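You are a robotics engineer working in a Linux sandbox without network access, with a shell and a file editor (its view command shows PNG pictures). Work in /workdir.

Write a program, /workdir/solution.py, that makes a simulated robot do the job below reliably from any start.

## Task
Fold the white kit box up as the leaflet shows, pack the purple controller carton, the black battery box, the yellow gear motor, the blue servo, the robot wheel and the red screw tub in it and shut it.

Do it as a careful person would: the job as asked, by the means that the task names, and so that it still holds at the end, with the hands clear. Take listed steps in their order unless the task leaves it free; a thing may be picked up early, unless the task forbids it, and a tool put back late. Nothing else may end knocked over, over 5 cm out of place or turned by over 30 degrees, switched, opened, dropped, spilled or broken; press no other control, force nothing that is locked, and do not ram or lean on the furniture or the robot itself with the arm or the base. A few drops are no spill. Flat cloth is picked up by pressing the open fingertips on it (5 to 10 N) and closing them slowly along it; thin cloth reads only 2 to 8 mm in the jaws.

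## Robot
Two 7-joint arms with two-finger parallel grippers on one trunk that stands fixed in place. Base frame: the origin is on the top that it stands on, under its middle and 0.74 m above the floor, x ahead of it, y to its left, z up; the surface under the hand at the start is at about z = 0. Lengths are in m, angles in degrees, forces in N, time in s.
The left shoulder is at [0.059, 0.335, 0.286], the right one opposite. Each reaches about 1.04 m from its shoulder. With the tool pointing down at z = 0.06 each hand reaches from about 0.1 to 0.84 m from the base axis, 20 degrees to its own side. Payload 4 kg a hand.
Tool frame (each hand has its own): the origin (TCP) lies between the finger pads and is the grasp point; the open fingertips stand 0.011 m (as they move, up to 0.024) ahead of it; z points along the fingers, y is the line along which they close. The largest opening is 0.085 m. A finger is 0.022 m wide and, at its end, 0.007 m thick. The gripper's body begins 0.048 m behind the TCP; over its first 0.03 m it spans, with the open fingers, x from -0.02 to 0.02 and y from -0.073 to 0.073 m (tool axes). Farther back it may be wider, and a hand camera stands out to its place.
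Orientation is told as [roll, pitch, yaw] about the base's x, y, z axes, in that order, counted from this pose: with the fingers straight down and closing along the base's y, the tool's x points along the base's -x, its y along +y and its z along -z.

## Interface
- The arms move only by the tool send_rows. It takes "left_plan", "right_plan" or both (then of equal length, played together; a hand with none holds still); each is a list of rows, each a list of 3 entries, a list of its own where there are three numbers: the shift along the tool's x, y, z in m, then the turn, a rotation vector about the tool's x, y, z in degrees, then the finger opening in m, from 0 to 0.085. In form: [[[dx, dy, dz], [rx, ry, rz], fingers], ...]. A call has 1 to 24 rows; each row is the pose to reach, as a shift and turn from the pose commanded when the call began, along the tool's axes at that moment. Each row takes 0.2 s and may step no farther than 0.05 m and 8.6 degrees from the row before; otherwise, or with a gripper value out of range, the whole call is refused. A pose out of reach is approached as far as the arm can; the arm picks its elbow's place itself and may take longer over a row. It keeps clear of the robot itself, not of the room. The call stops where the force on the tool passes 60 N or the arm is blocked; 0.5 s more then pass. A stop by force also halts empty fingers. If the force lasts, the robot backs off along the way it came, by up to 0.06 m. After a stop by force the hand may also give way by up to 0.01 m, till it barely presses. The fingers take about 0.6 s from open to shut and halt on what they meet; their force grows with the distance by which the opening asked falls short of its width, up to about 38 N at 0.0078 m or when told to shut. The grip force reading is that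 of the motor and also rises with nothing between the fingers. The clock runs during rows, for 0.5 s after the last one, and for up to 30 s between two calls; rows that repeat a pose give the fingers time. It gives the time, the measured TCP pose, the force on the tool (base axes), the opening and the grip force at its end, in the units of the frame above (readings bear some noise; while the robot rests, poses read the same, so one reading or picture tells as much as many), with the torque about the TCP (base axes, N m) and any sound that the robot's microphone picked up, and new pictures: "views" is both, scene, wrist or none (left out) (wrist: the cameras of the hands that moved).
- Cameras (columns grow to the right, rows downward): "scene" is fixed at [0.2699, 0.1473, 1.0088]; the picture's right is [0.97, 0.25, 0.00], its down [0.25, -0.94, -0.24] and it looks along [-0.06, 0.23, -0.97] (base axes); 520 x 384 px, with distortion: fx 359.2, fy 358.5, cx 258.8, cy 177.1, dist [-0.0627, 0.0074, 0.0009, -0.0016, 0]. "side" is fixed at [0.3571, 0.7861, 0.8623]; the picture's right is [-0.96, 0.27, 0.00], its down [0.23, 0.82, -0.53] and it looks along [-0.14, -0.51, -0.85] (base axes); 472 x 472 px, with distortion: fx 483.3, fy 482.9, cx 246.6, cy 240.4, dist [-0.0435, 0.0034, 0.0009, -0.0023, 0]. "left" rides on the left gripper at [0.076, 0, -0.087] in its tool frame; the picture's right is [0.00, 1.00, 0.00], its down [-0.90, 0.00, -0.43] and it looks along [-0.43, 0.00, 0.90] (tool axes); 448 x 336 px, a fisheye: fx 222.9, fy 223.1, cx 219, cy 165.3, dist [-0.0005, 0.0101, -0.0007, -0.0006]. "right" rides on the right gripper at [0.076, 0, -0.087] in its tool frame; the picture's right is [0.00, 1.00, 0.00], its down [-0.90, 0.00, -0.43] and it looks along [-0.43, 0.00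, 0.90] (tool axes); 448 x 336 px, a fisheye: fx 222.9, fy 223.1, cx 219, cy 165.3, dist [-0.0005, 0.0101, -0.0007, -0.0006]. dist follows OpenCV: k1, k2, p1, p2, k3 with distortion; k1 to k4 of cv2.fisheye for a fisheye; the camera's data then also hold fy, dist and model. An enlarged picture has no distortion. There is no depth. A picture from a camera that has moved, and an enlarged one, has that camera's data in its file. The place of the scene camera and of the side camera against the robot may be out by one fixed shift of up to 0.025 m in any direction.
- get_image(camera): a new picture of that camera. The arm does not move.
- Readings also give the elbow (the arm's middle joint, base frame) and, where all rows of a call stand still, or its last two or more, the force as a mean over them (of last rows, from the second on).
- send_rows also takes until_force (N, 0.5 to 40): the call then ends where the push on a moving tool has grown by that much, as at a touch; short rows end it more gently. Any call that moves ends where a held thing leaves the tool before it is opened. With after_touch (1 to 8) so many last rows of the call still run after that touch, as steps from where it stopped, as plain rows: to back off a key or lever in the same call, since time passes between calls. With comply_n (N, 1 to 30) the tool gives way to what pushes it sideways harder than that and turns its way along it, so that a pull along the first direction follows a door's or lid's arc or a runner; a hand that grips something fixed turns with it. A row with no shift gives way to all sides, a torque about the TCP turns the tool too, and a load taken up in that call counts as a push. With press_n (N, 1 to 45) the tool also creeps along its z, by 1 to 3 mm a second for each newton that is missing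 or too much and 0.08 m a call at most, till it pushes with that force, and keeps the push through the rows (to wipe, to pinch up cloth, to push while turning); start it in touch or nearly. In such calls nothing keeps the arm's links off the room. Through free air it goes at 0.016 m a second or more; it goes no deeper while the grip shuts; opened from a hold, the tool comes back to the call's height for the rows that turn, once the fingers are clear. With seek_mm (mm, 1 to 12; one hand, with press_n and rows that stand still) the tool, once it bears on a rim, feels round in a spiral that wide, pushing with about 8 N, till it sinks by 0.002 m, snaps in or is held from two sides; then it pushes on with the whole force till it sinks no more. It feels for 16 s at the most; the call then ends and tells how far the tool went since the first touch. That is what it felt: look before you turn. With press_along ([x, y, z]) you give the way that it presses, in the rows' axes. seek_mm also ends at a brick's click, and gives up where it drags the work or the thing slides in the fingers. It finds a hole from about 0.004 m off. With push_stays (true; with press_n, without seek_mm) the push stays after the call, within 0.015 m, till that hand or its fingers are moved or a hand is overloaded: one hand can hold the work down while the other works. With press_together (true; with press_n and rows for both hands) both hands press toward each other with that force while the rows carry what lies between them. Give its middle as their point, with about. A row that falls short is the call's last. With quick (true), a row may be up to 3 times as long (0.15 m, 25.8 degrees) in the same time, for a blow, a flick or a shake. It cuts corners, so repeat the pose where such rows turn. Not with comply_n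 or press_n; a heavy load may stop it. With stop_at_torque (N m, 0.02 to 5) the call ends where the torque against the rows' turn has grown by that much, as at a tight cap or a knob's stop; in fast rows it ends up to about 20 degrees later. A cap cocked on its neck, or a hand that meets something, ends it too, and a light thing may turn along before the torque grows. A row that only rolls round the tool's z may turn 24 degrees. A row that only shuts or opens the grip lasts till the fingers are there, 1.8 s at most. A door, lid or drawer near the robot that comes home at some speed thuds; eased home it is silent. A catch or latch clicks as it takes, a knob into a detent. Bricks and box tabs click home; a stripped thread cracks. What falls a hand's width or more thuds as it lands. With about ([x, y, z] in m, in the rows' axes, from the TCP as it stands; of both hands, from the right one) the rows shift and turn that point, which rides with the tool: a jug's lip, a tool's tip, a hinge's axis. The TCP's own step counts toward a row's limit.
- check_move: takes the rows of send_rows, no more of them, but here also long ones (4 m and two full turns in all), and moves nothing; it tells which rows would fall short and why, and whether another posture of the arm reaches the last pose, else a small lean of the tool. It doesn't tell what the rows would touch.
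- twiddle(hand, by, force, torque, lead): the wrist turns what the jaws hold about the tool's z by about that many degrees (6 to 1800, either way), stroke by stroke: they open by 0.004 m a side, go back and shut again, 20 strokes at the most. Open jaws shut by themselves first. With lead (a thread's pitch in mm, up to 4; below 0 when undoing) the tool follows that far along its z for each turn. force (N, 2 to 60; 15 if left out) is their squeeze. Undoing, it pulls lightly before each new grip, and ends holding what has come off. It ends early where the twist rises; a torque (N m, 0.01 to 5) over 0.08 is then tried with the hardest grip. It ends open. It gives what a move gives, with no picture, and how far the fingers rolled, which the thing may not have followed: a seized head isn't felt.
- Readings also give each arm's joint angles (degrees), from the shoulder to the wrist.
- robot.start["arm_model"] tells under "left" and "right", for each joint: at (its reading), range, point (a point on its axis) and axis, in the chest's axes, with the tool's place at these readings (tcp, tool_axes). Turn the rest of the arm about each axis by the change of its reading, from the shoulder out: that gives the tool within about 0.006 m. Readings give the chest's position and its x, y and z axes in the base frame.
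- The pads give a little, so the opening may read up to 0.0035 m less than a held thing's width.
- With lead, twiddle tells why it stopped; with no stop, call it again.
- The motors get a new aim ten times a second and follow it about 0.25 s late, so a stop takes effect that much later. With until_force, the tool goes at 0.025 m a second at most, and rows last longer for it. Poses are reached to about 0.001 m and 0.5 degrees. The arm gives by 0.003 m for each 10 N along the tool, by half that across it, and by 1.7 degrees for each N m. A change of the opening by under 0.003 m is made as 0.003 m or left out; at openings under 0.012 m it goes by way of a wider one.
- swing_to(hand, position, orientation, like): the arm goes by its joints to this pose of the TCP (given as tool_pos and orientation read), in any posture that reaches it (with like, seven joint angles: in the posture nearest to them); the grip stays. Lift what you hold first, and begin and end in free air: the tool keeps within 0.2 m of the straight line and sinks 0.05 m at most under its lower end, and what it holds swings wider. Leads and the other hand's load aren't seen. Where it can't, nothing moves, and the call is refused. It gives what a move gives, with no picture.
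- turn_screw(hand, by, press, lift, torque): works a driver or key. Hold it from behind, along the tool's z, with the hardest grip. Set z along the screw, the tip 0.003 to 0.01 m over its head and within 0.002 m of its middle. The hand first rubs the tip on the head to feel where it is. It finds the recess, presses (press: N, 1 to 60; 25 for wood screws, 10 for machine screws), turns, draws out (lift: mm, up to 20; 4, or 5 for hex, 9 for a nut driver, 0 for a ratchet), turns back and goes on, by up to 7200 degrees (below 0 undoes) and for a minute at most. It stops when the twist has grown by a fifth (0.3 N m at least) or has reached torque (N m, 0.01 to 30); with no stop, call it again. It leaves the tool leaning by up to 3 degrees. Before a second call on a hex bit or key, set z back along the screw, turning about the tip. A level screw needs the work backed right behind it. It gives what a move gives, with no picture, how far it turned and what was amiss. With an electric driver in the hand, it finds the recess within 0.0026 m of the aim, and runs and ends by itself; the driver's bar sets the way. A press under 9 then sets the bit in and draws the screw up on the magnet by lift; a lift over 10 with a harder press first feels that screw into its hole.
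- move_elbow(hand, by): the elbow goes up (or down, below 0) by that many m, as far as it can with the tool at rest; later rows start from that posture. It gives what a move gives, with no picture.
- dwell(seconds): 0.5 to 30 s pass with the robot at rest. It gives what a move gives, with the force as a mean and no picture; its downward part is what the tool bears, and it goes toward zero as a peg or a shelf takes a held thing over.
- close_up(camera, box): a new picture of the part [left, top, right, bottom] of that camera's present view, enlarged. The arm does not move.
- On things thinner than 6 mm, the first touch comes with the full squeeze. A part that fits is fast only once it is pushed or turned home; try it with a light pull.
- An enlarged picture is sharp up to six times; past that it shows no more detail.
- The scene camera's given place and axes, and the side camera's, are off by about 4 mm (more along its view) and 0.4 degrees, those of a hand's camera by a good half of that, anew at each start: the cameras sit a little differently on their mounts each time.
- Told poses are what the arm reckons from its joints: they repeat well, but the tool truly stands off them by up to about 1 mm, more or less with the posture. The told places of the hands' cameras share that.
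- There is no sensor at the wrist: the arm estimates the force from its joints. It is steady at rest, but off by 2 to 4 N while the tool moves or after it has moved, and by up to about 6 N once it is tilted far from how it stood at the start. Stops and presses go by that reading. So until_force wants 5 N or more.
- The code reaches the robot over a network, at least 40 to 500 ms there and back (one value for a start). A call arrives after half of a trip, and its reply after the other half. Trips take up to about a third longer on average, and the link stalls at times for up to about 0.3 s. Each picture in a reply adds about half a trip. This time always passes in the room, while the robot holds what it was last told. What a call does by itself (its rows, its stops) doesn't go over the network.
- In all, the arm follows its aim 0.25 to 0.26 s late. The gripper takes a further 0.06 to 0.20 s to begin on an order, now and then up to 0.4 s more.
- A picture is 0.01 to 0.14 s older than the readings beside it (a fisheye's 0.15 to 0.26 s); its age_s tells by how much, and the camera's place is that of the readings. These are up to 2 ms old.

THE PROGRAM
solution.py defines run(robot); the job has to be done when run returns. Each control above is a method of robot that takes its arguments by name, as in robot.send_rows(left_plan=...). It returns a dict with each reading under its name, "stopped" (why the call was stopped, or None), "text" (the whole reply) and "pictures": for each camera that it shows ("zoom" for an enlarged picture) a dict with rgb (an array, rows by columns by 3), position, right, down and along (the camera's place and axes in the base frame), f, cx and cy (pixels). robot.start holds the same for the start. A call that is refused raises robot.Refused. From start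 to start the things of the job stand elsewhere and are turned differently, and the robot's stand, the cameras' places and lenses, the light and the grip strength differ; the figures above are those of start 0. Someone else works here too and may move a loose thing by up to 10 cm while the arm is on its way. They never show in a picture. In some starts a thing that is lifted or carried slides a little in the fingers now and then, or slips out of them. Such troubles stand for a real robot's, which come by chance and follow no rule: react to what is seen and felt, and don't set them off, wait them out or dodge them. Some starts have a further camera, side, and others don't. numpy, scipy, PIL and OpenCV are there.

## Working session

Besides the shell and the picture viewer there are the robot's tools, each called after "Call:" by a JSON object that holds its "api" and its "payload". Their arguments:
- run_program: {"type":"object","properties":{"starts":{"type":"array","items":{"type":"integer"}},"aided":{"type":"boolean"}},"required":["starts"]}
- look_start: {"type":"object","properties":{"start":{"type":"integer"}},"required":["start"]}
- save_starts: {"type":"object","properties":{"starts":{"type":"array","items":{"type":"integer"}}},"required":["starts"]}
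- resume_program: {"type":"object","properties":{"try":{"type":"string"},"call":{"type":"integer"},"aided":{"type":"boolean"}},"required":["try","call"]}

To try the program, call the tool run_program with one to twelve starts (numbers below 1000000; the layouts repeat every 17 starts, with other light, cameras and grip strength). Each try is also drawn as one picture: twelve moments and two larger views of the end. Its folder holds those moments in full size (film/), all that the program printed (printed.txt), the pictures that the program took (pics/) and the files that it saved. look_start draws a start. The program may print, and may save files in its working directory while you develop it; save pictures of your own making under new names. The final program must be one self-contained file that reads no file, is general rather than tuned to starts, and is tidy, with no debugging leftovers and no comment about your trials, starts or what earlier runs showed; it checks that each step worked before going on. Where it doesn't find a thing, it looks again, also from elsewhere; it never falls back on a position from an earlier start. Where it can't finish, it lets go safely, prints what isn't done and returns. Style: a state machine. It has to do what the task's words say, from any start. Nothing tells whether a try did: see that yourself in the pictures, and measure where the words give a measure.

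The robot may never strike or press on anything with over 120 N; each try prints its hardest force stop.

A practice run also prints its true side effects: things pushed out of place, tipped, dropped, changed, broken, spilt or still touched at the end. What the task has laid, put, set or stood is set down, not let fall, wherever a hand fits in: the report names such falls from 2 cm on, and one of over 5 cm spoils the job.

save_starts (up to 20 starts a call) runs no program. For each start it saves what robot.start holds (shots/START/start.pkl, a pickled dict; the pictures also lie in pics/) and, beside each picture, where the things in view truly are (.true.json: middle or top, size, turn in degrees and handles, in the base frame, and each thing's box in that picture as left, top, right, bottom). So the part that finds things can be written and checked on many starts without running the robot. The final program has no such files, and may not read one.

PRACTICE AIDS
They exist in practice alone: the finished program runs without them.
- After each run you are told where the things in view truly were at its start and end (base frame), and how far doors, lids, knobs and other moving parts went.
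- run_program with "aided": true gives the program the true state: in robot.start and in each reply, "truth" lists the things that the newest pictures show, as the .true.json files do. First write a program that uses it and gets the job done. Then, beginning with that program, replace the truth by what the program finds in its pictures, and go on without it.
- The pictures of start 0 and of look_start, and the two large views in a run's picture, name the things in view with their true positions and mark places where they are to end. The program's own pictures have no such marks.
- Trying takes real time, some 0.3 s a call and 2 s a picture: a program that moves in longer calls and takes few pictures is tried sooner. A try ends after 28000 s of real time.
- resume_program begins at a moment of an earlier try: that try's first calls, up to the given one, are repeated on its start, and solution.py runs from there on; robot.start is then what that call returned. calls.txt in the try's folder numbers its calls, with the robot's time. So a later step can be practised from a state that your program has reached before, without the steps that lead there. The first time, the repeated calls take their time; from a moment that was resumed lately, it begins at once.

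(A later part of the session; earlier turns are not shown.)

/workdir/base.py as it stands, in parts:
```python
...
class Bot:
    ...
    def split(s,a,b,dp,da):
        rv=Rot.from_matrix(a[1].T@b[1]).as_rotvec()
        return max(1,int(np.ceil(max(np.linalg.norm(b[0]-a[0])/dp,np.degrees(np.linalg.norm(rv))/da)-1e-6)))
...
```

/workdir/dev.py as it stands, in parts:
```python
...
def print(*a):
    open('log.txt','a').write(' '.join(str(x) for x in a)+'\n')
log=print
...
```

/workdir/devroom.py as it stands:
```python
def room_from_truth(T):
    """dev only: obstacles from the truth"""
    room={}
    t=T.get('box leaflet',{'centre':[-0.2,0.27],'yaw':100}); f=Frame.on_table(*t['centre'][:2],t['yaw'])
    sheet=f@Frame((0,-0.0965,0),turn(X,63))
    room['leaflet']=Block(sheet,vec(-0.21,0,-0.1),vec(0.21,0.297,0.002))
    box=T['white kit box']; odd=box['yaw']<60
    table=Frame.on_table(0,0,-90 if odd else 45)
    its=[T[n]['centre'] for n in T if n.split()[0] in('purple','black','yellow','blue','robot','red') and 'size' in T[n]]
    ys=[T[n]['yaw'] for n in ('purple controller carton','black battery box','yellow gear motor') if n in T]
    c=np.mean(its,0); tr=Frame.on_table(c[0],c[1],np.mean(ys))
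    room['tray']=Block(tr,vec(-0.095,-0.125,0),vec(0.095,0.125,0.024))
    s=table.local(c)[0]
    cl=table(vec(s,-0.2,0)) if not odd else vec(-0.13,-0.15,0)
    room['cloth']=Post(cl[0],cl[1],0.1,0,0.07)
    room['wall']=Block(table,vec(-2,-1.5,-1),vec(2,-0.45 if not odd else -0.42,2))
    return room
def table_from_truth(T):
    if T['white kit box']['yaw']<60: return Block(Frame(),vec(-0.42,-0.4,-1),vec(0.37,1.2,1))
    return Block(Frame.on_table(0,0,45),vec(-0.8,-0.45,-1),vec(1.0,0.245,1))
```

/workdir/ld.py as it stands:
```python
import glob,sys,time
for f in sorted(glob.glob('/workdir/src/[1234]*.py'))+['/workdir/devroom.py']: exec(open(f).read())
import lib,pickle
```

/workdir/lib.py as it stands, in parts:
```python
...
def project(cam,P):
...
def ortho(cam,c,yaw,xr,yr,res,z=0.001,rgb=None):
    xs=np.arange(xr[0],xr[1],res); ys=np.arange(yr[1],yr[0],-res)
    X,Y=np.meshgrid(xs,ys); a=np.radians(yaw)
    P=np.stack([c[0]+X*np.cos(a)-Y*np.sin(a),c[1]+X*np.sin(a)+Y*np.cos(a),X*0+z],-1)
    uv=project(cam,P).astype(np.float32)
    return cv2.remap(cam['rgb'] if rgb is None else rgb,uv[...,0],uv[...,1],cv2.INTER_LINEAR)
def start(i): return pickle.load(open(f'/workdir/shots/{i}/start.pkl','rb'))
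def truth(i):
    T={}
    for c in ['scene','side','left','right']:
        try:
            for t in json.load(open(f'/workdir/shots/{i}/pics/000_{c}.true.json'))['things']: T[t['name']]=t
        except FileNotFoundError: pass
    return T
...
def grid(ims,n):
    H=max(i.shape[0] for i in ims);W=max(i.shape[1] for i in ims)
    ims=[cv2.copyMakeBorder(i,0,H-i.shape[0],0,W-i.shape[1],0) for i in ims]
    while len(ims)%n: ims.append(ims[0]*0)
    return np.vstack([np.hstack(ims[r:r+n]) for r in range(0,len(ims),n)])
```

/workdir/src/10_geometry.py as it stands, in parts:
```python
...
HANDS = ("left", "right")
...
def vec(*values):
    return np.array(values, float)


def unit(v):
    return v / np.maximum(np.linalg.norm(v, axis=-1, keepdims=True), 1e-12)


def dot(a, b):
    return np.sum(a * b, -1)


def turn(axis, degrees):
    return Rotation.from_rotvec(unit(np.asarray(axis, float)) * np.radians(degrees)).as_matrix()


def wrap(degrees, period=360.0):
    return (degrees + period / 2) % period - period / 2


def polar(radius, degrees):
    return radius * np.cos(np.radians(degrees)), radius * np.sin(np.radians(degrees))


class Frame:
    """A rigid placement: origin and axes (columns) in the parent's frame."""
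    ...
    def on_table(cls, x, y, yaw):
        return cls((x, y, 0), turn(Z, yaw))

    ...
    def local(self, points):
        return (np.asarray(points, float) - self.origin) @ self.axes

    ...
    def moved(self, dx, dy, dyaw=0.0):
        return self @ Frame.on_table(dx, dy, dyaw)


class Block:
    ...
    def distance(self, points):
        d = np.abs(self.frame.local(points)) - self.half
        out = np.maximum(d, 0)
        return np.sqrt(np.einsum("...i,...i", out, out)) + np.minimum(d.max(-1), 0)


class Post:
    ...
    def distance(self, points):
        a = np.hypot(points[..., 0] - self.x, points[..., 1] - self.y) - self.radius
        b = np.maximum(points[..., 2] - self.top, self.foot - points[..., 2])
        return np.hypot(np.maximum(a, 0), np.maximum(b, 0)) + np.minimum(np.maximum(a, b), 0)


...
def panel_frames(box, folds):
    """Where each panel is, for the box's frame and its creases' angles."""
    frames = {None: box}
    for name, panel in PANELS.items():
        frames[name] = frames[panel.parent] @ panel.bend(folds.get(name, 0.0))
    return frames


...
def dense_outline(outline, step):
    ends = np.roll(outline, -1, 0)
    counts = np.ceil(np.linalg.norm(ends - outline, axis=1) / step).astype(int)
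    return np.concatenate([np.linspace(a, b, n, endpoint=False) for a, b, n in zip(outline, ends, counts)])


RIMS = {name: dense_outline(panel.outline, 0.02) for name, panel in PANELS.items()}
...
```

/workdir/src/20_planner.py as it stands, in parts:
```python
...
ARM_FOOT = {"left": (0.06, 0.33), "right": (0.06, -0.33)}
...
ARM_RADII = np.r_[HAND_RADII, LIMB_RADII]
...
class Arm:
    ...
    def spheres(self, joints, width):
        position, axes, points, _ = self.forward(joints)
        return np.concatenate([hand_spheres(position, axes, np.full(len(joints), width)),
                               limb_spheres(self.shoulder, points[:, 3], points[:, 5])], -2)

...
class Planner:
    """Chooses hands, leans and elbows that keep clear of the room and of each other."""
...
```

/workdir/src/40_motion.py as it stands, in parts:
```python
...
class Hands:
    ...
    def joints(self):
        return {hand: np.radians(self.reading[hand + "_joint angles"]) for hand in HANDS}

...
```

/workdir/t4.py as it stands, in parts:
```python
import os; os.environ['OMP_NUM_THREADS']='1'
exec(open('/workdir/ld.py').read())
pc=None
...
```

```bash
cd /workdir && cat > s1.py <<'E'
import lib,cv2,sys,numpy as np
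ims=[]
for i in map(int,sys.argv[2:]):
    p=lib.start(i)['pictures'][sys.argv[1]]
    im=p['rgb'][:,:,::-1].copy(); cv2.putText(im,str(i),(5,20),0,0.7,(0,0,255),2); ims.append(im)
cv2.imwrite('v/a.png',lib.grid(ims,3))
E
python3 s1.py scene 0 1 2 3 4 5 6 7 8 && cp v/a.png v/b.png && python3 s1.py scene 9 10 11 12 13 14 15 16; cat shots/0/pics/000_scene.true.json | head -c 5000
```

```text
{"time_s": 0.0, "things": [{"name": "white kit box", "centre": [0.23, 0.247, 0.001], "size": [0.202, 0.149, 0.002], "yaw": 134.0, "tilt": 0, "foot_top_z": [0.0, 0.002], "box": [215, 178, 298, 267]}, {"name": "purple controller carton", "centre": [0.495, 0.463, 0.013], "size": [0.054, 0.034, 0.018], "yaw": -139.0, "tilt": 0, "foot_top_z": [0.004, 0.022], "box": [354, 161, 378, 180]}, {"name": "white kit box inside", "top": [0.229, 0.246, 0.002], "size": [0.176, 0.116], "yaw": 134.0}, {"name": "black battery box", "centre": [0.428, 0.405, 0.013], "size": [0.052, 0.028, 0.017], "yaw": -142.0, "tilt": 0, "foot_top_z": [0.004, 0.021], "box": [328, 175, 350, 192]}, {"name": "yellow gear motor", "centre": [0.446, 0.52, 0.014], "size": [0.052, 0.022, 0.02], "yaw": -138.0, "tilt": 0, "foot_top_z": [0.004, 0.024], "box": [343, 140, 362, 155]}, {"name": "blue servo", "centre": [0.38, 0.462, 0.012], "size": [0.042, 0.034, 0.016], "yaw": -141.0, "tilt": 0, "foot_top_z": [0.004, 0.02], "box": [319, 153, 334, 167]}, {"name": "robot wheel", "centre": [0.397, 0.578, 0.013], "size": [0.042, 0.042, 0.018], "yaw": -137.0, "tilt": 0, "foot_top_z": [0.004, 0.022], "box": [332, 118, 348, 133]}, {"name": "red screw tub", "centre": [0.33, 0.521, 0.014], "size": [0.037, 0.036, 0.019], "yaw": -140.0, "tilt": 0, "foot_top_z": [0.004, 0.023], "box": [308, 130, 320, 144]}, {"name": "box leaflet", "centre": [0.326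, -0.022, 0.133], "size": [0.42, 0.193, 0.265], "yaw": -143.0, "tilt": 0, "foot_top_z": [0.0, 0.265], "box": [173, 263, 382, 393]}, {"name": "goods tray", "centre": [0.413, 0.492, 0.005], "size": [0.19, 0.25, 0.009], "yaw": -140.0, "tilt": 0, "foot_top_z": [0.0, 0.009], "box": [291, 105, 388, 207]}, {"name": "white kit box left side", "centre": [0.319, 0.155, 0.001], "moves": "turns", "axis": [-0.72, -0.69, 0.0], "pivot": [0.3, 0.175, 0.001], "now": 0.0, "shut_open": [90.0, 0.0], "box": [251, 241, 308, 284]}, {"name": "white kit box left back ear", "centre": [0.246, 0.086, 0.001], "handles": [[0.223, 0.079, 0.001]], "moves": "turns", "axis": [-0.69, 0.72, 0.0], "pivot": [0.267, 0.105, 0.001], "now": 0.0, "shut_open": [90.0, 0.0], "box": [233, 268, 261, 292]}, {"name": "white kit box left front ear", "centre": [0.392, 0.226, 0.001], "handles": [[0.401, 0.249, 0.001]], "moves": "turns", "axis": [0.69, -0.72, 0.0], "pivot": [0.371, 0.205, 0.001], "now": -0.0, "shut_open": [90.0, 0.0], "box": [298, 230, 324, 257]}, {"name": "white kit box left lid wing", "centre": [0.167, 0.022, 0.001], "handles": [[0.169, 0.0, 0.001]], "moves": "turns", "axis": [-0.72, -0.69, 0.0], "pivot": [0.154, 0.039, 0.001], "now": 0.0, "shut_open": [90.0, 0.0], "box": [187, 277, 232, 314]}, {"name": "white kit box inner wall", "centre": [0.345, 0.357, 0.001], "handles": [[0.358, 0.37, 0.001]], "moves": "turns", "axis": [0.69, -0.72, 0.0], "pivot": [0.326, 0.339, 0.001], "now": -0.0, "shut_open": [90.0, 0.0], "box": [280, 161, 331, 229]}, {"name": "white kit box wall top", "centre": [0.324, 0.337, 0.001], "moves": "turns", "axis": [0.69, -0.72, 0.0], "pivot": [0.322, 0.336, 0.001], "now": -0.0, "shut_open": [90.0, 0.0], "box": [278, 169, 316, 230]}]}
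```

View /workdir/v/b.png

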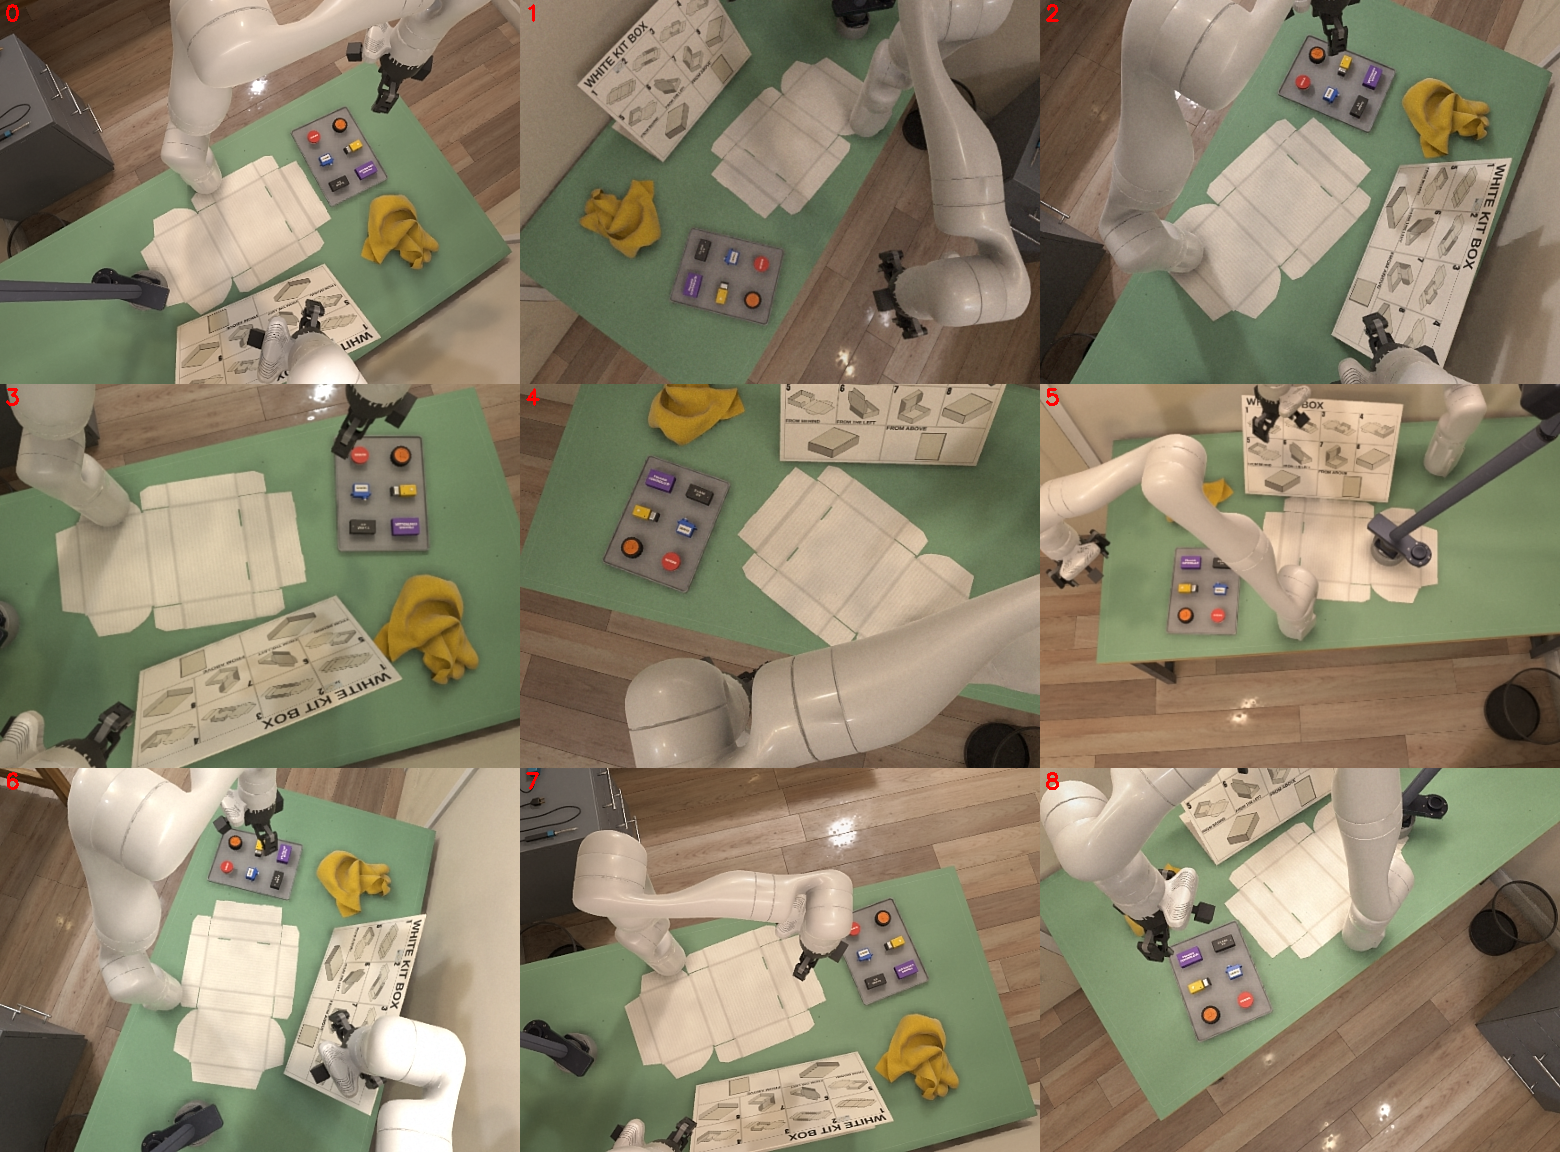

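View /workdir/v/a.png

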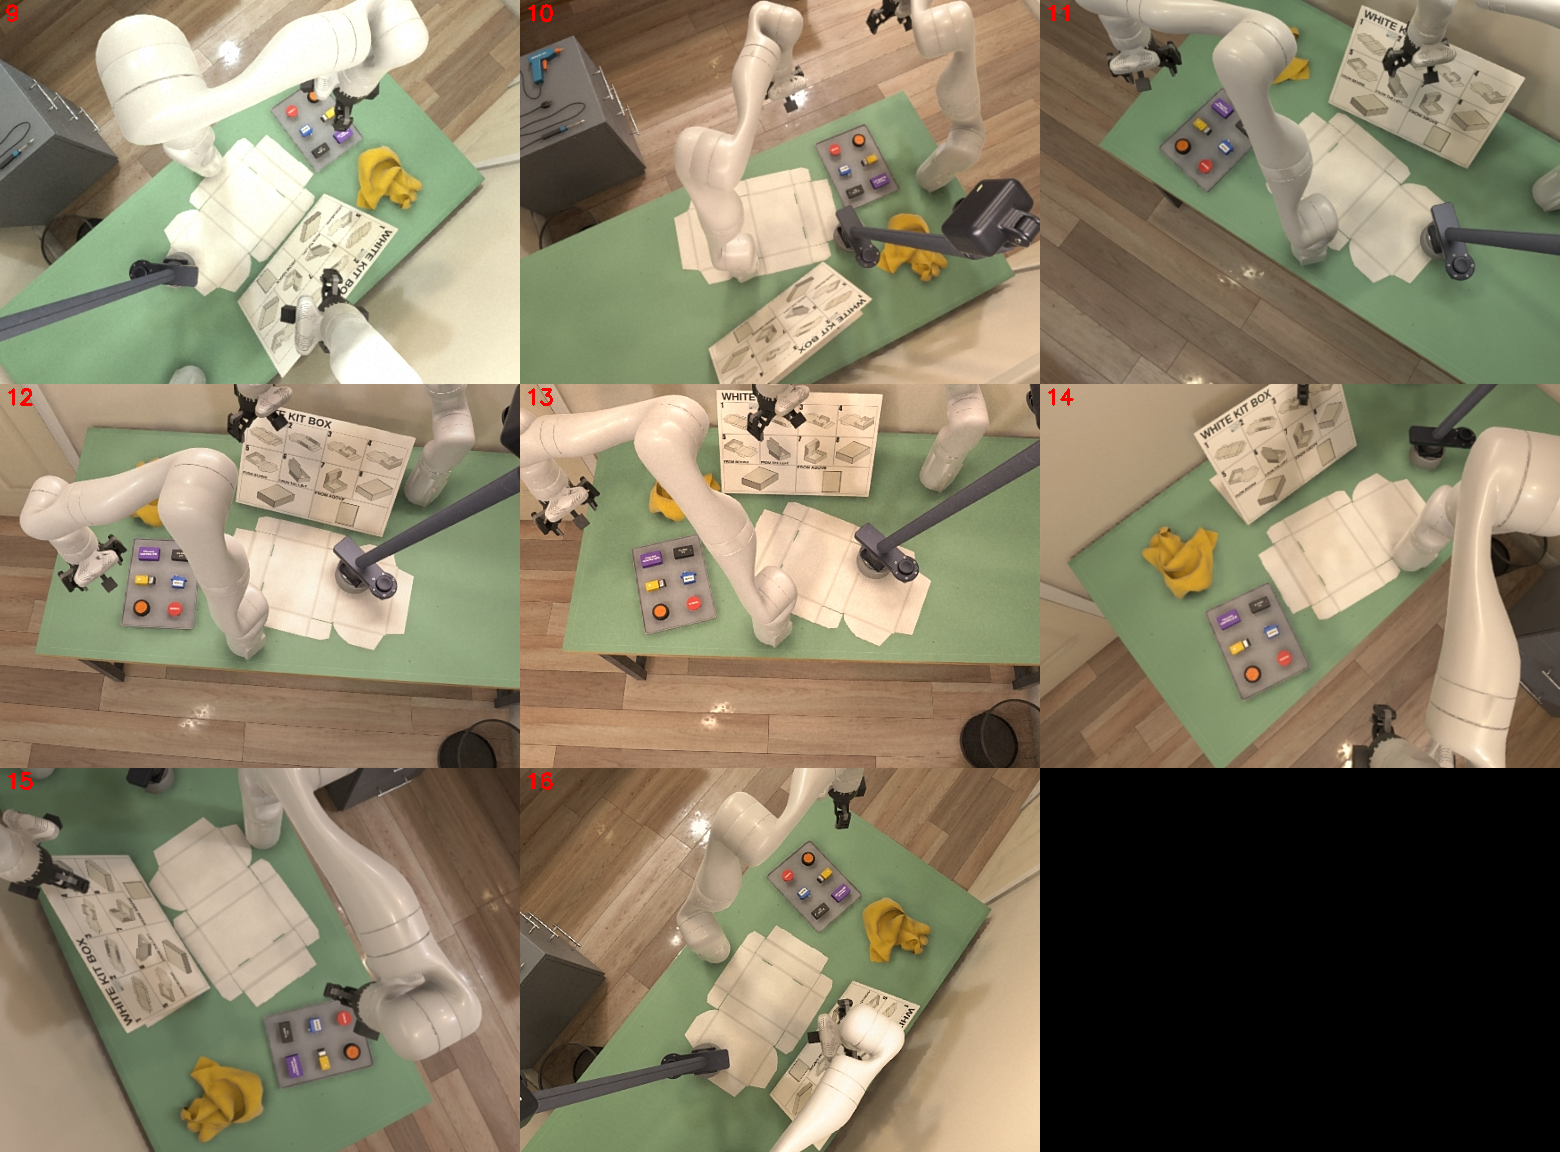

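```bash
cd /workdir && cat > s2.py <<'E'
import lib,cv2,sys,numpy as np
rows=[]
for i in range(17):
    st=lib.start(i); T=lib.truth(i)
    for c,p in st['pictures'].items():
        im=p['rgb'].astype(float); s=im.sum(2)+1; g=(im[...,1]-np.maximum(im[...,0],im[...,2]))/s
        m=g>0.04
        tab=np.median(im[m],0) if m.sum()>500 else None
        if i%3==0: print(i,c,p['rgb'].shape,round(p['f']),np.array(p['position']).round(2),'green share %.2f'%m.mean(),tab,'g pct',np.percentile(g[m],[5,50,95]).round(3) if m.any() else '', 'non',np.percentile(g[~m],[50,95]).round(3))
print(st['pictures']['scene'].keys())
ims=[]
for i in (1,2,6,14,15,3):
    p=lib.start(i)['pictures']['side']; ims.append(p['rgb'][:,:,::-1])
cv2.imwrite('v/a.png',lib.grid(ims,3))
E
python3 s2.py
```

```text
0 scene (384, 520, 3) 359 [0.27 0.15 1.01] green share 0.25 [113. 133. 100.] g pct [0.047 0.056 0.061] non [-0.042 -0.018]
0 right (336, 448, 3) 223 [0.3  0.03 0.38] green share 0.10 [117. 142. 107.] g pct [0.048 0.064 0.077] non [-0.029 -0.01 ]
0 left (336, 448, 3) 223 [0.35 0.54 0.41] green share 0.22 [118. 142. 106.] g pct [0.053 0.062 0.069] non [-0.046 -0.015]
0 side (472, 472, 3) 483 [0.36 0.79 0.86] green share 0.22 [115. 136. 103.] g pct [0.051 0.058 0.063] non [-0.036 -0.024]
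3 scene (384, 520, 3) 487 [0.47 0.29 1.  ] green share 0.39 [101. 122.  87.] g pct [0.056 0.065 0.072] non [-0.029 -0.009]
3 right (336, 448, 3) 223 [0.3  0.03 0.41] green share 0.25 [101. 122.  90.] g pct [0.05  0.064 0.072] non [-0.033 -0.012]
3 left (336, 448, 3) 223 [0.36 0.61 0.38] green share 0.21 [134. 154. 111.] g pct [0.043 0.051 0.06 ] non [-0.053 -0.008]
3 side (472, 472, 3) 492 [0.34 1.18 0.61] green share 0.26 [120. 145. 108.] g pct [0.057 0.066 0.073] non [-0.034 -0.017]
6 scene (384, 520, 3) 357 [0.24 0.09 0.98] green share 0.21 [125. 152. 117.] g pct [0.056 0.068 0.075] non [-0.026  0.   ]
6 right (336, 448, 3) 223 [0.3  0.01 0.33] green share 0.16 [ 82. 100.  76.] g pct [0.057 0.068 0.076] non [-0.024 -0.011]
6 left (336, 448, 3) 223 [0.36 0.52 0.32] green share 0.26 [134. 165. 131.] g pct [0.059 0.07  0.08 ] non [-0.018  0.   ]
6 side (472, 472, 3) 621 [0.48 1.24 0.97] green share 0.29 [133. 162. 125.] g pct [0.062 0.07  0.078] non [-0.024 -0.006]
9 scene (384, 520, 3) 325 [0.22 0.19 1.01] green share 0.23 [142. 177. 135.] g pct [0.06  0.075 0.082] non [-0.012  0.003]
9 right (336, 448, 3) 223 [0.3  0.01 0.4 ] green share 0.11 [115. 139. 107.] g pct [0.051 0.068 0.081] non [-0.017  0.003]
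9 left (336, 448, 3) 223 [0.31 0.44 0.39] green share 0.19 [153. 175. 132.] g pct [0.041 0.048 0.056] non [-0.043  0.002]
9 side (472, 472, 3) 520 [0.35 0.98 0.62] green share 0.24 [146. 166. 120.] g pct [0.041 0.045 0.053] non [-0.043  0.018]
12 scene (384, 520, 3) 519 [-0.2   0.49  1.31] green share 0.18 [140. 159. 121.] g pct [0.041 0.044 0.05 ] non [-0.046  0.03 ]
12 right (336, 448, 3) 223 [0.3  0.02 0.38] green share 0.04 [138. 156. 118.] g pct [0.04  0.042 0.167] non [-0.047  0.036]
12 left (336, 448, 3) 223 [0.26 0.51 0.33] green share 0.19 [127. 144. 110.] g pct [0.04  0.044 0.051] non [-0.052  0.038]
12 side (472, 472, 3) 591 [0.84 0.95 0.78] green share 0.25 [142. 169. 134.] g pct [0.055 0.061 0.066] non [-0.027 -0.003]
15 scene (384, 520, 3) 398 [0.43 0.45 1.05] green share 0.25 [101. 121.  92.] g pct [0.051 0.06  0.065] non [-0.04  -0.022]
15 right (336, 448, 3) 223 [0.3  0.02 0.37] green share 0.15 [75. 91. 70.] g pct [0.051 0.067 0.078] non [-0.03  -0.013]
15 left (336, 448, 3) 223 [0.34 0.64 0.39] green share 0.21 [119. 145. 115.] g pct [0.057 0.068 0.076] non [-0.035 -0.008]
15 side (472, 472, 3) 621 [0.43 2.16 1.42] green share 0.11 [113. 138. 105.] g pct [0.055 0.068 0.075] non [-0.038 -0.016]
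dict_keys(['position', 'right', 'down', 'along', 'f', 'cx', 'cy', 'fy', 'dist', 'model', 'age_s', 'rgb'])
```

View /workdir/v/a.png

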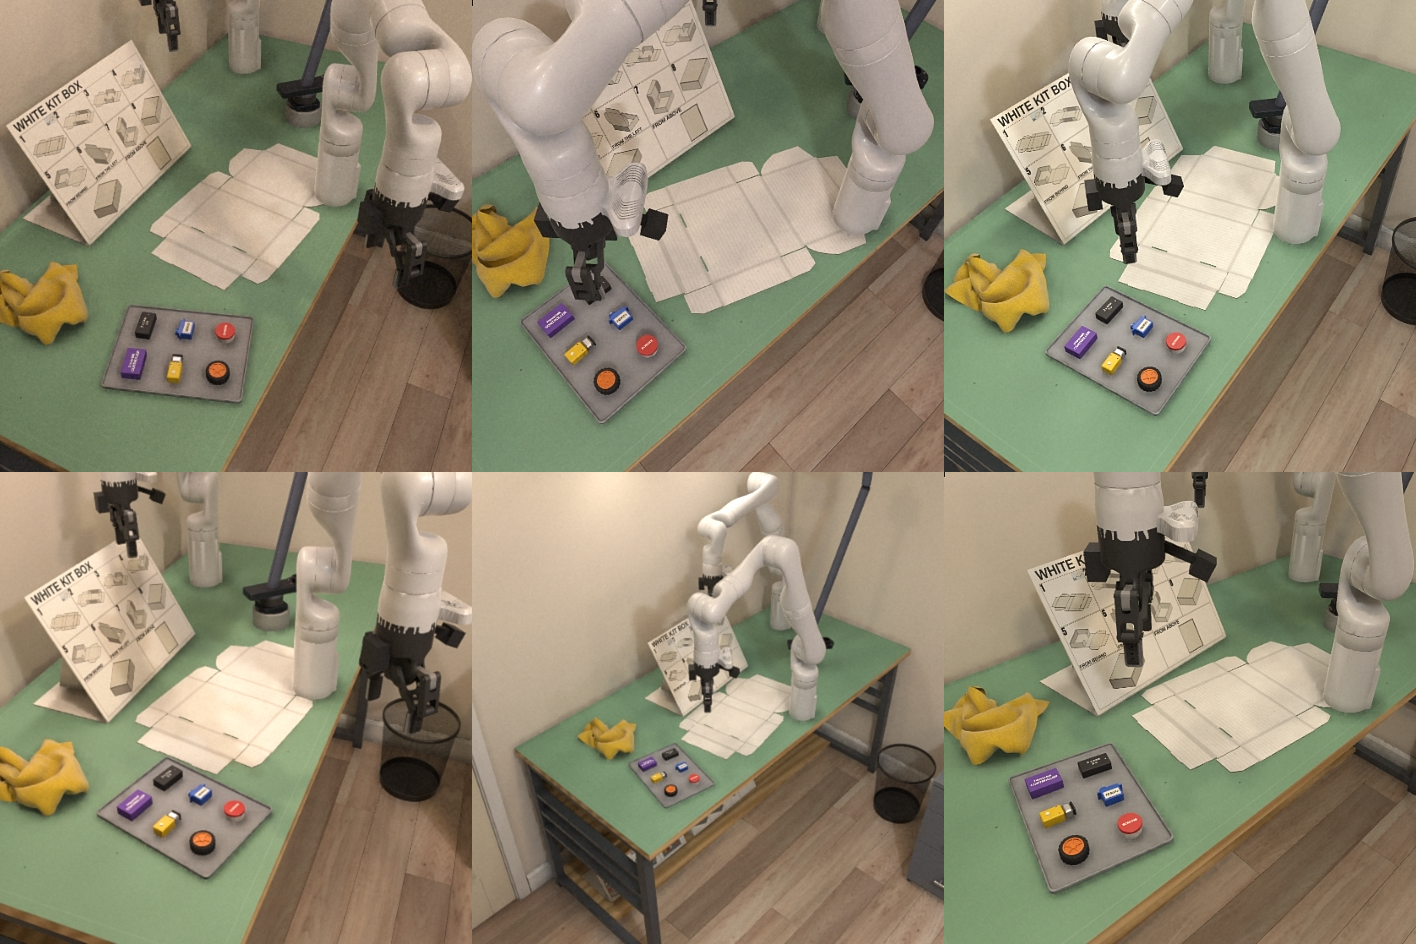

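```bash
cd /workdir && cat > s3.py <<'E'
import lib,cv2,sys,numpy as np,collections
S=collections.defaultdict(list)
for i in range(17):
    st=lib.start(i); T=lib.truth(i)
    for c,p in st['pictures'].items():
        im=cv2.GaussianBlur(p['rgb'].astype(np.float32),(0,0),0.8)+1; a=np.log(im[...,1]/im[...,0]); b=np.log(im[...,1]/im[...,2])
        m=(a>0.04)&(b>0.08); tab=np.median(im[m],0); S['table'].append(np.r_[np.median(a[m]),np.median(b[m]),tab[1]])
        if c in('right',): continue
        def at(P):
            uv=lib.project(p,np.array(P)).round().astype(int); ok=(uv>2).all(1)&(uv[:,0]<im.shape[1]-2)&(uv[:,1]<im.shape[0]-2)
            if ok.sum()<len(P)*0.7: return None
            v=np.median(im[uv[ok,1],uv[ok,0]],0)/tab; return np.r_[np.log(v[1]/v[0]),np.log(v[1]/v[2]),v[1]]
        for n,t in T.items():
            if 'size' in t and 'centre' in t:
                an=np.radians(t['yaw']); R=np.array([[np.cos(an),-np.sin(an),0],[np.sin(an),np.cos(an),0],[0,0,1]])
                g=np.array([(x,y,0.5) for x in np.linspace(-.35,.35,7) for y in np.linspace(-.35,.35,7)])*t['size']
                v=at(g@R.T+t['centre'])
                if v is not None and (c=='left' or n in('white kit box','goods tray')): S[n].append(v)
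for n,v in S.items(): print(n,len(v),'\n',np.percentile(v,[2,20,50,80,98],0).T.round(2))
E
python3 s3.py; cat > s4.py <<'E'
import lib,cv2,sys,numpy as np
ims=[]
for i in (0,2,6,9,12,13):
    p=lib.start(i)['pictures']['left']; T=lib.truth(i); t=T['goods tray']
    ims.append(lib.ortho(p,t['centre'],t['yaw'],(-0.12,0.12),(-0.15,0.15),0.0006,z=0.015)[:,:,::-1])
cv2.imwrite('v/a.png',lib.grid(ims,3))
E
python3 s4.py
```

```text
table 68 
 [[  0.09   0.12   0.14   0.18   0.2 ]
 [  0.23   0.26   0.28   0.31   0.33]
 [102.18 132.96 144.88 160.13 177.17]]
white kit box 46 
 [[-0.27 -0.26 -0.24 -0.22 -0.15]
 [-0.2  -0.17 -0.16 -0.16 -0.14]
 [ 1.28  1.39  1.46  1.52  1.58]]
goods tray 44 
 [[-0.31 -0.28 -0.26 -0.25 -0.23]
 [-0.26 -0.23 -0.21 -0.2  -0.14]
 [ 0.68  0.84  0.87  0.92  0.96]]
purple controller carton 16 
 [[-0.53 -0.5  -0.47 -0.43 -0.33]
 [-0.77 -0.75 -0.7  -0.61 -0.24]
 [ 0.28  0.63  0.65  0.72  0.75]]
black battery box 16 
 [[-0.28 -0.28 -0.27 -0.26 -0.26]
 [-0.2  -0.19 -0.17 -0.16 -0.13]
 [ 0.41  0.43  0.47  0.5   0.56]]
yellow gear motor 17 
 [[-0.41 -0.39 -0.34 -0.27 -0.23]
 [ 0.32  0.52  0.71  0.85  1.04]
 [ 0.96  1.11  1.19  1.25  1.29]]
blue servo 16 
 [[-0.18 -0.15 -0.13 -0.11 -0.07]
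 [-0.63 -0.57 -0.48 -0.46 -0.25]
 [ 0.5   0.78  0.86  0.89  1.04]]
robot wheel 15 
 [[-0.79 -0.73 -0.68 -0.62 -0.51]
 [ 0.4   0.49  0.57  0.62  0.71]
 [ 0.62  0.65  0.68  0.71  0.71]]
red screw tub 15 
 [[-1.25 -1.17 -1.1  -1.01 -0.44]
 [-0.14 -0.11 -0.1  -0.08 -0.06]
 [ 0.33  0.49  0.53  0.59  0.62]]
```

View /workdir/v/a.png

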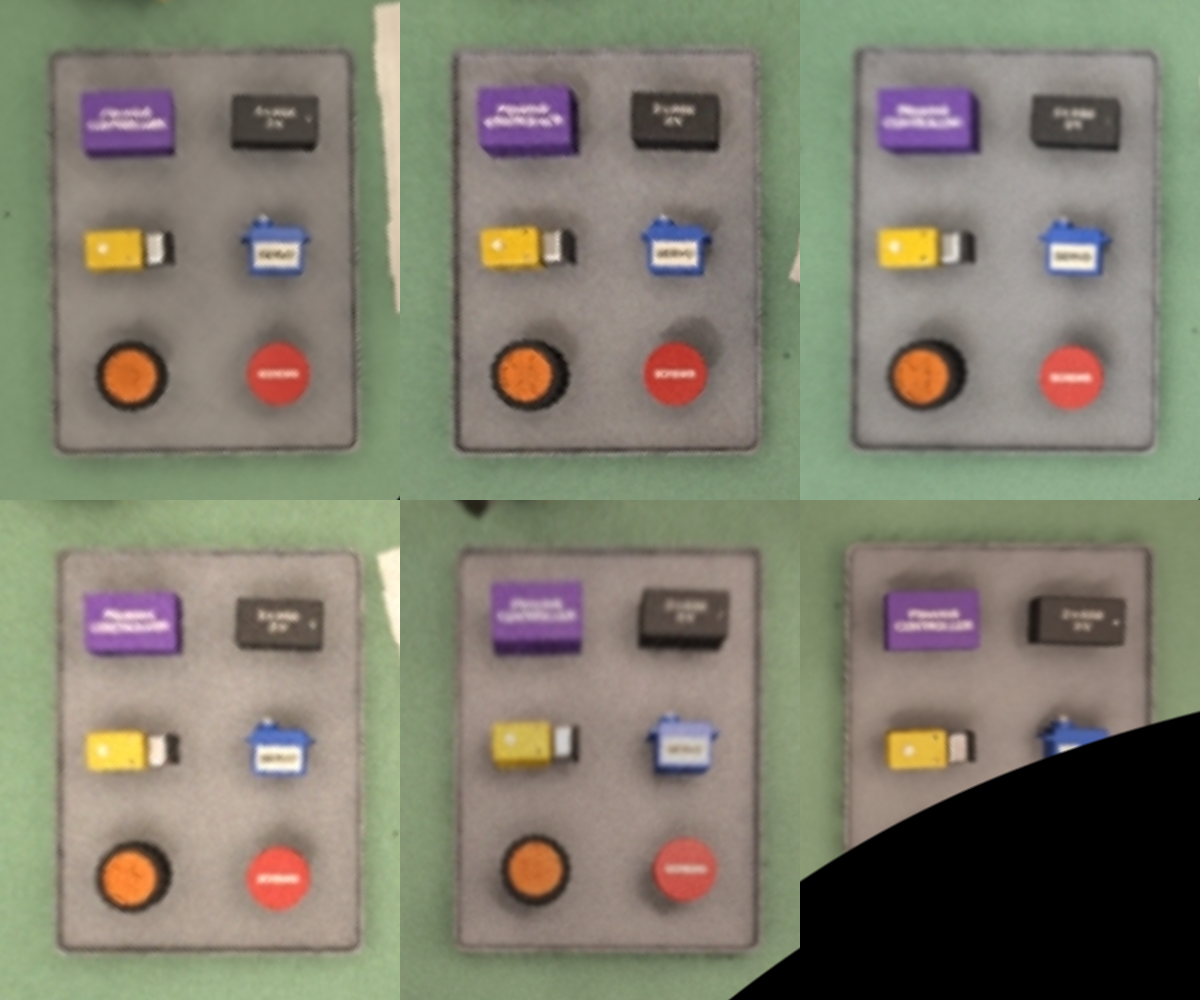

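```bash
cd /workdir && cat > src/37_pictures.py <<'E'
# ---------------------------------------------------------------- pictures

TABLE_TINT = vec(0.537, 0.69, 0.582)
HUES = {"red": (358, 14), "orange": (27, 11), "yellow": (50, 11), "blue": (222, 22), "purple": (275, 25)}
POLE_SPHERES = np.array([(0, 0, z, 0.05) for z in (0.02, 0.06)] + [(x, 0, 0.09, 0.042) for x in (-0.09, -0.04, 0.025)]
                        + [(-0.008, 0, z, 0.028) for z in np.arange(0.13, 1.1, 0.03)])
BASE_SPHERES = np.array([(x, y, z, 0.053 if z < 0.2 else 0.068) for x, y in ARM_FOOT.values()
                         for z in np.arange(0.01, 0.32, 0.04)])


def ramp(values, zero, width):
    return np.clip((values - zero) / width, -1, 1)


def table_gains(rgb):
    """The gains that make the card white, judged by the table's colour; None if too little of it shows."""
    colour = cv2.blur(rgb.astype(np.float32), (5, 5))[::3, ::3]
    green = colour[(colour[..., 1] > 1.04 * colour[..., 0] + 1) & (colour[..., 1] > 1.1 * colour[..., 2])]
    return TABLE_TINT / np.median(green, 0) if len(green) > 800 else None


class View:
    """A picture with its camera, and what its pixels say for or against each paint."""

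    def __init__(self, camera, picture, gains, robot_spheres):
        self.camera, self.fisheye = camera, picture.get("model") == "fisheye"
        self.told = self.frame = Frame(picture["position"], np.array([picture[k] for k in ("right", "down", "along")]).T)
        self.focus, self.middle = vec(picture["f"], picture.get("fy", picture["f"])), vec(picture["cx"], picture["cy"])
        self.dist = np.array(picture.get("dist", np.zeros(5)), float)
        self.colour = cv2.GaussianBlur((picture["rgb"] * gains).astype(np.float32), (0, 0), 0.6)
        self.size = self.colour.shape[1::-1]
        red, green, blue = np.moveaxis(cv2.GaussianBlur(self.colour, (0, 0), 0.6) + 0.02, 2, 0)
        self.green = np.minimum(ramp(np.log(green / red), 0.11, 0.05), ramp(np.log(green / blue), 0.03, 0.05))
        self.rays = self.coarse_rays()
        self.robot = self.covered_by(robot_spheres)

    def coarse_rays(self):
        lens = np.array([[self.focus[0], 0, self.middle[0]], [0, self.focus[1], self.middle[1]], [0, 0, 1]])
        grid = np.stack(np.meshgrid(*[np.arange(1.5, n, 4) for n in self.size]), -1)
        flat = (cv2.fisheye if self.fisheye else cv2).undistortPoints(grid.reshape(-1, 1, 2), lens, self.dist)
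        return unit(np.c_[flat[:, 0], np.ones(len(flat))]).reshape(*grid.shape[:2], 3).astype(np.float32)

    def enlarged(self, coarse_mask):
        return cv2.resize(coarse_mask.astype(np.uint8), self.size, interpolation=cv2.INTER_NEAREST) > 0

    def covered_by(self, spheres):
        centres = self.frame.local(spheres[:, :3])
        beyond = dot(centres, centres) - spheres[:, 3] ** 2
        near = self.rays @ centres[beyond > 0].T.astype(np.float32) > np.sqrt(beyond[beyond > 0])
        return self.enlarged(ndimage.binary_dilation(near.any(-1)))

    def off(self, table):
        """The pixels that look past the table."""
        rays = self.rays @ self.frame.axes.T
        ground = self.frame.origin + rays * (self.frame.origin[2] / np.maximum(-rays[..., 2:], 1e-3))
        return self.enlarged((table.distance(ground * (1, 1, 0)) > -0.004) | (rays[..., 2] > -0.05))

    def lens(self, local):
        x, y, z = np.moveaxis(local, -1, 0)
        if self.fisheye:
            radius = np.hypot(x, y) + 1e-9
            angle = np.arctan2(radius, z)
            scale = angle * np.polyval([*self.dist[::-1], 1], np.minimum(angle, 1.4) ** 2) / radius
            u, v = x * scale, y * scale
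        else:
            (k1, k2, p1, p2, k3), u, v = self.dist, x / np.maximum(z, 0.02), y / np.maximum(z, 0.02)
            square = np.minimum(u * u + v * v, 2.0)
            scale = 1 + square * (k1 + square * (k2 + square * k3))
            u, v = (u * (scale + 2 * p1 * v + 2 * p2 * u) + p2 * square, v * (scale + 2 * p2 * u + 2 * p1 * v) + p1 * square)
        return np.clip(np.stack([u, v], -1) * self.focus + self.middle, -3000, 3000)

    def pixels(self, points):
        return self.lens(self.frame.local(points))

    @staticmethod
    def sample(image, pixels, outside=0.0):
        return cv2.remap(image, pixels.astype(np.float32), None, cv2.INTER_LINEAR, None, cv2.BORDER_CONSTANT, outside)

    def mask(self, outlines):
        mask, ends = np.zeros(self.size[::-1], np.uint8), np.cumsum([len(outline) for outline in outlines])
        for corners in np.split(self.pixels(np.concatenate(outlines)), ends[:-1]):
            cv2.fillPoly(mask, [np.int32(corners * 8 + 0.5)], 1, shift=3)
        return mask

    def evidence(self, paint, unsure):
        """From 1 for a pixel of this paint to -1 for another; 0 where it is unsure, unless the table shows."""
        hue, saturation, value = np.moveaxis(cv2.cvtColor(self.colour, cv2.COLOR_RGB2HSV), 2, 0)
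        plain = np.minimum(-self.green, ramp(saturation, 0.3, -0.06))
        if paint in HUES:
            middle, spread = HUES[paint]
            verdict = np.minimum(ramp(saturation, 0.27, 0.1), ramp(np.abs(wrap(hue - middle)), spread, -3))
        else:
            verdict = {"card": lambda: np.minimum(plain, np.maximum(ramp(value, 0.45, 0.1), 0)),
                       "white": lambda: np.minimum(plain, ramp(value, 0.78, 0.1)),
                       "grey": lambda: np.minimum(-self.green, np.maximum(ramp(value, 0.8, -0.08), -1)),
                       "black": lambda: np.minimum(np.maximum(plain, ramp(value, 0.25, -0.05)), ramp(value, 0.44, -0.07)),
                       "any": lambda: -self.green}[paint]()
        return np.where((self.robot | unsure) & (self.green < 0), 0, verdict).astype(np.float32)


class Shape:
    """Flat painted outlines in a thing's own frame."""

    def __init__(self, parts):
        self.outlines = collections.defaultdict(list)
        for paint, outline in parts:
            self.outlines[paint].append(outline)
        self.radius = max(np.linalg.norm(outline[:, :2], axis=1).max() for _, outline in parts)

    def placed(self, frame, paint=None):
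        return [frame(outline) for name, outlines in self.outlines.items() if paint in (None, name) for outline in outlines]

    def layers(self, thickness):
        layers = collections.defaultdict(list)
        for paint, outlines in self.outlines.items():
            for outline in outlines:
                layers[paint, round(outline[:, 2].mean() / thickness)].append(outline)
        return layers


def slab(x0, x1, y0, y1, z0, z1=None):
    z1 = z0 if z1 is None else z1
    return dense_outline(np.array([(x0, y0, z0), (x1, y0, z0), (x1, y1, z1), (x0, y1, z1)], float), 0.03)


def disc(radius, z):
    return np.array([(*polar(radius, angle), z) for angle in range(0, 360, 20)])


def box_shape(folds):
    frames = panel_frames(Frame(), folds)
    return Shape([("card", frames[name](rim)) for name, rim in RIMS.items()])


class Judge:
    """Scores placed shapes against some views."""

    def __init__(self, views, unsure):
        self.views, self.unsure, self.known = views, [unsure(view) for view in views], {}

    def evidence(self, paint):
        if paint not in self.known:
            self.known[paint] = [view.evidence(paint, unsure) for view, unsure in zip(self.views, self.unsure)]
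        return zip(self.views, self.known[paint])

    def tally(self, shape, frame):
        """The sum of the evidence under the shape, and the sum of its sizes."""
        under = [image[view.mask(shape.placed(frame, paint)) > 0]
                 for paint in shape.outlines for view, image in self.evidence(paint)]
        return sum(float(values.sum()) for values in under), sum(float(np.abs(values).sum()) for values in under)

    def score(self, shape, frame):
        return self.tally(shape, frame)[0]

    def climb(self, shape, frame, step, finest=0.0008):
        """The best frame near this one."""
        best = self.score(shape, frame)
        while step > finest:
            moves = np.r_[np.eye(3), -np.eye(3)] * (step, step, np.degrees(step / shape.radius))
            improved = False
            for move in moves:
                trial = frame.moved(*move)
                score = self.score(shape, trial)
                if score > best:
                    best, frame, improved = score, trial, True
            step = step if improved else step / 2
        return frame

    def ground_map(self, paint, points):
        """The least evidence that any view has for each point of a grid."""
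        seen = np.array([view.sample(image, view.pixels(points)) for view, image in self.evidence(paint)])
        least = np.where(np.abs(seen) > 0.05, seen, 2).min(0)
        return np.where(least < 2, least, 0).astype(np.float32)

    def search(self, shape, centre, reach, count):
        """The likeliest frames of a shape within reach of a place: it has its paint, and a ring round it has not."""
        cell = min(0.01, shape.radius / 10)
        half, span = int(shape.radius / cell) + 4, int(reach / cell)
        ticks = np.arange(-span - half, span + half + 1) * cell
        layers = shape.layers(0.045)
        heights = {key: np.concatenate(outlines)[:, 2].mean() for key, outlines in layers.items()}
        maps = {key: self.ground_map(key[0], np.stack(np.meshgrid(centre[0] + ticks, centre[1] + ticks, [z]), -1)[:, :, 0])
                for key, z in heights.items()}
        yaws, scores = np.arange(0, 360, 6 if shape.radius > 0.1 else 15), []
        for yaw in yaws:
            stamps = {key: np.zeros((2 * half + 1,) * 2, np.float32) for key in layers}
            for key, stamp in stamps.items():
                for outline in layers[key]:
                    cv2.fillPoly(stamp, [np.int32(((outline @ turn(Z, yaw).T)[:, :2] / cell + half) * 8)], 1, shift=3)
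            outside = 1 - np.max(list(stamps.values()), 0)
            scores.append(sum(cv2.matchTemplate(maps[key], stamp - outside * cv2.dilate(stamp, np.ones((5, 5))), cv2.TM_CCORR)
                              for key, stamp in stamps.items()))
        scores = np.array(scores)
        peaks = np.argwhere(scores == ndimage.maximum_filter(scores, (7, 9, 9), mode=("wrap", "nearest", "nearest")))
        peaks = peaks[np.argsort(-scores[tuple(peaks.T)])[:count]]
        return [Frame.on_table(centre[0] + (i - span) * cell, centre[1] + (j - span) * cell, yaws[k]) for k, j, i in peaks]

    def ringed_score(self, shape, frame):
        """The score less what the same paint does just outside the shape."""
        score = 0.0
        for view, image in self.evidence(next(iter(shape.outlines))):
            mask = view.mask(shape.placed(frame))
            score -= image[cv2.dilate(mask, np.ones((9, 9))) > mask].sum()
        return score + self.score(shape, frame)

    def find(self, shape, centre, reach, count=3):
        cell = min(0.01, shape.radius / 10)
        frames = [self.climb(shape, frame, cell, cell / 3) for frame in self.search(shape, centre, reach, count)]
        return self.climb(shape, max(frames, key=lambda frame: self.ringed_score(shape, frame)), cell / 4)


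E
cat > v1.py <<'E'
import os; os.environ['OMP_NUM_THREADS']='1'
exec(open('/workdir/ld.py').read())
def robot_spheres(pl,rd):
    return np.concatenate([POLE_SPHERES,BASE_SPHERES]+[np.c_[pl.arms[h].spheres(np.radians(rd[h+'_joint angles'])[None],0.085)[0],ARM_RADII] for h in HANDS])
ims=[]
for i in map(int,sys.argv[1:]):
    st=lib.start(i); pl=Planner(st); sp=robot_spheres(pl,st)
    for c,p in st['pictures'].items():
        t=time.time(); v=View(c,p,table_gains(p['rgb']),sp); e=v.evidence('card',v.robot); dt=time.time()-t
        im=(np.clip(v.colour*0.85,0,1)*255).astype(np.uint8)[:,:,::-1].copy(); im[v.robot,2]=255; 
        ims+= [im,np.repeat((e[...,None]*127+128).astype(np.uint8),3,2)]
print(dt); cv2.imwrite('v/a.png',cv2.resize(lib.grid(ims,4),None,fx=0.75,fy=0.75,interpolation=cv2.INTER_AREA))
E
python3 v1.py 12 1
```

```text
0.022545814514160156
```

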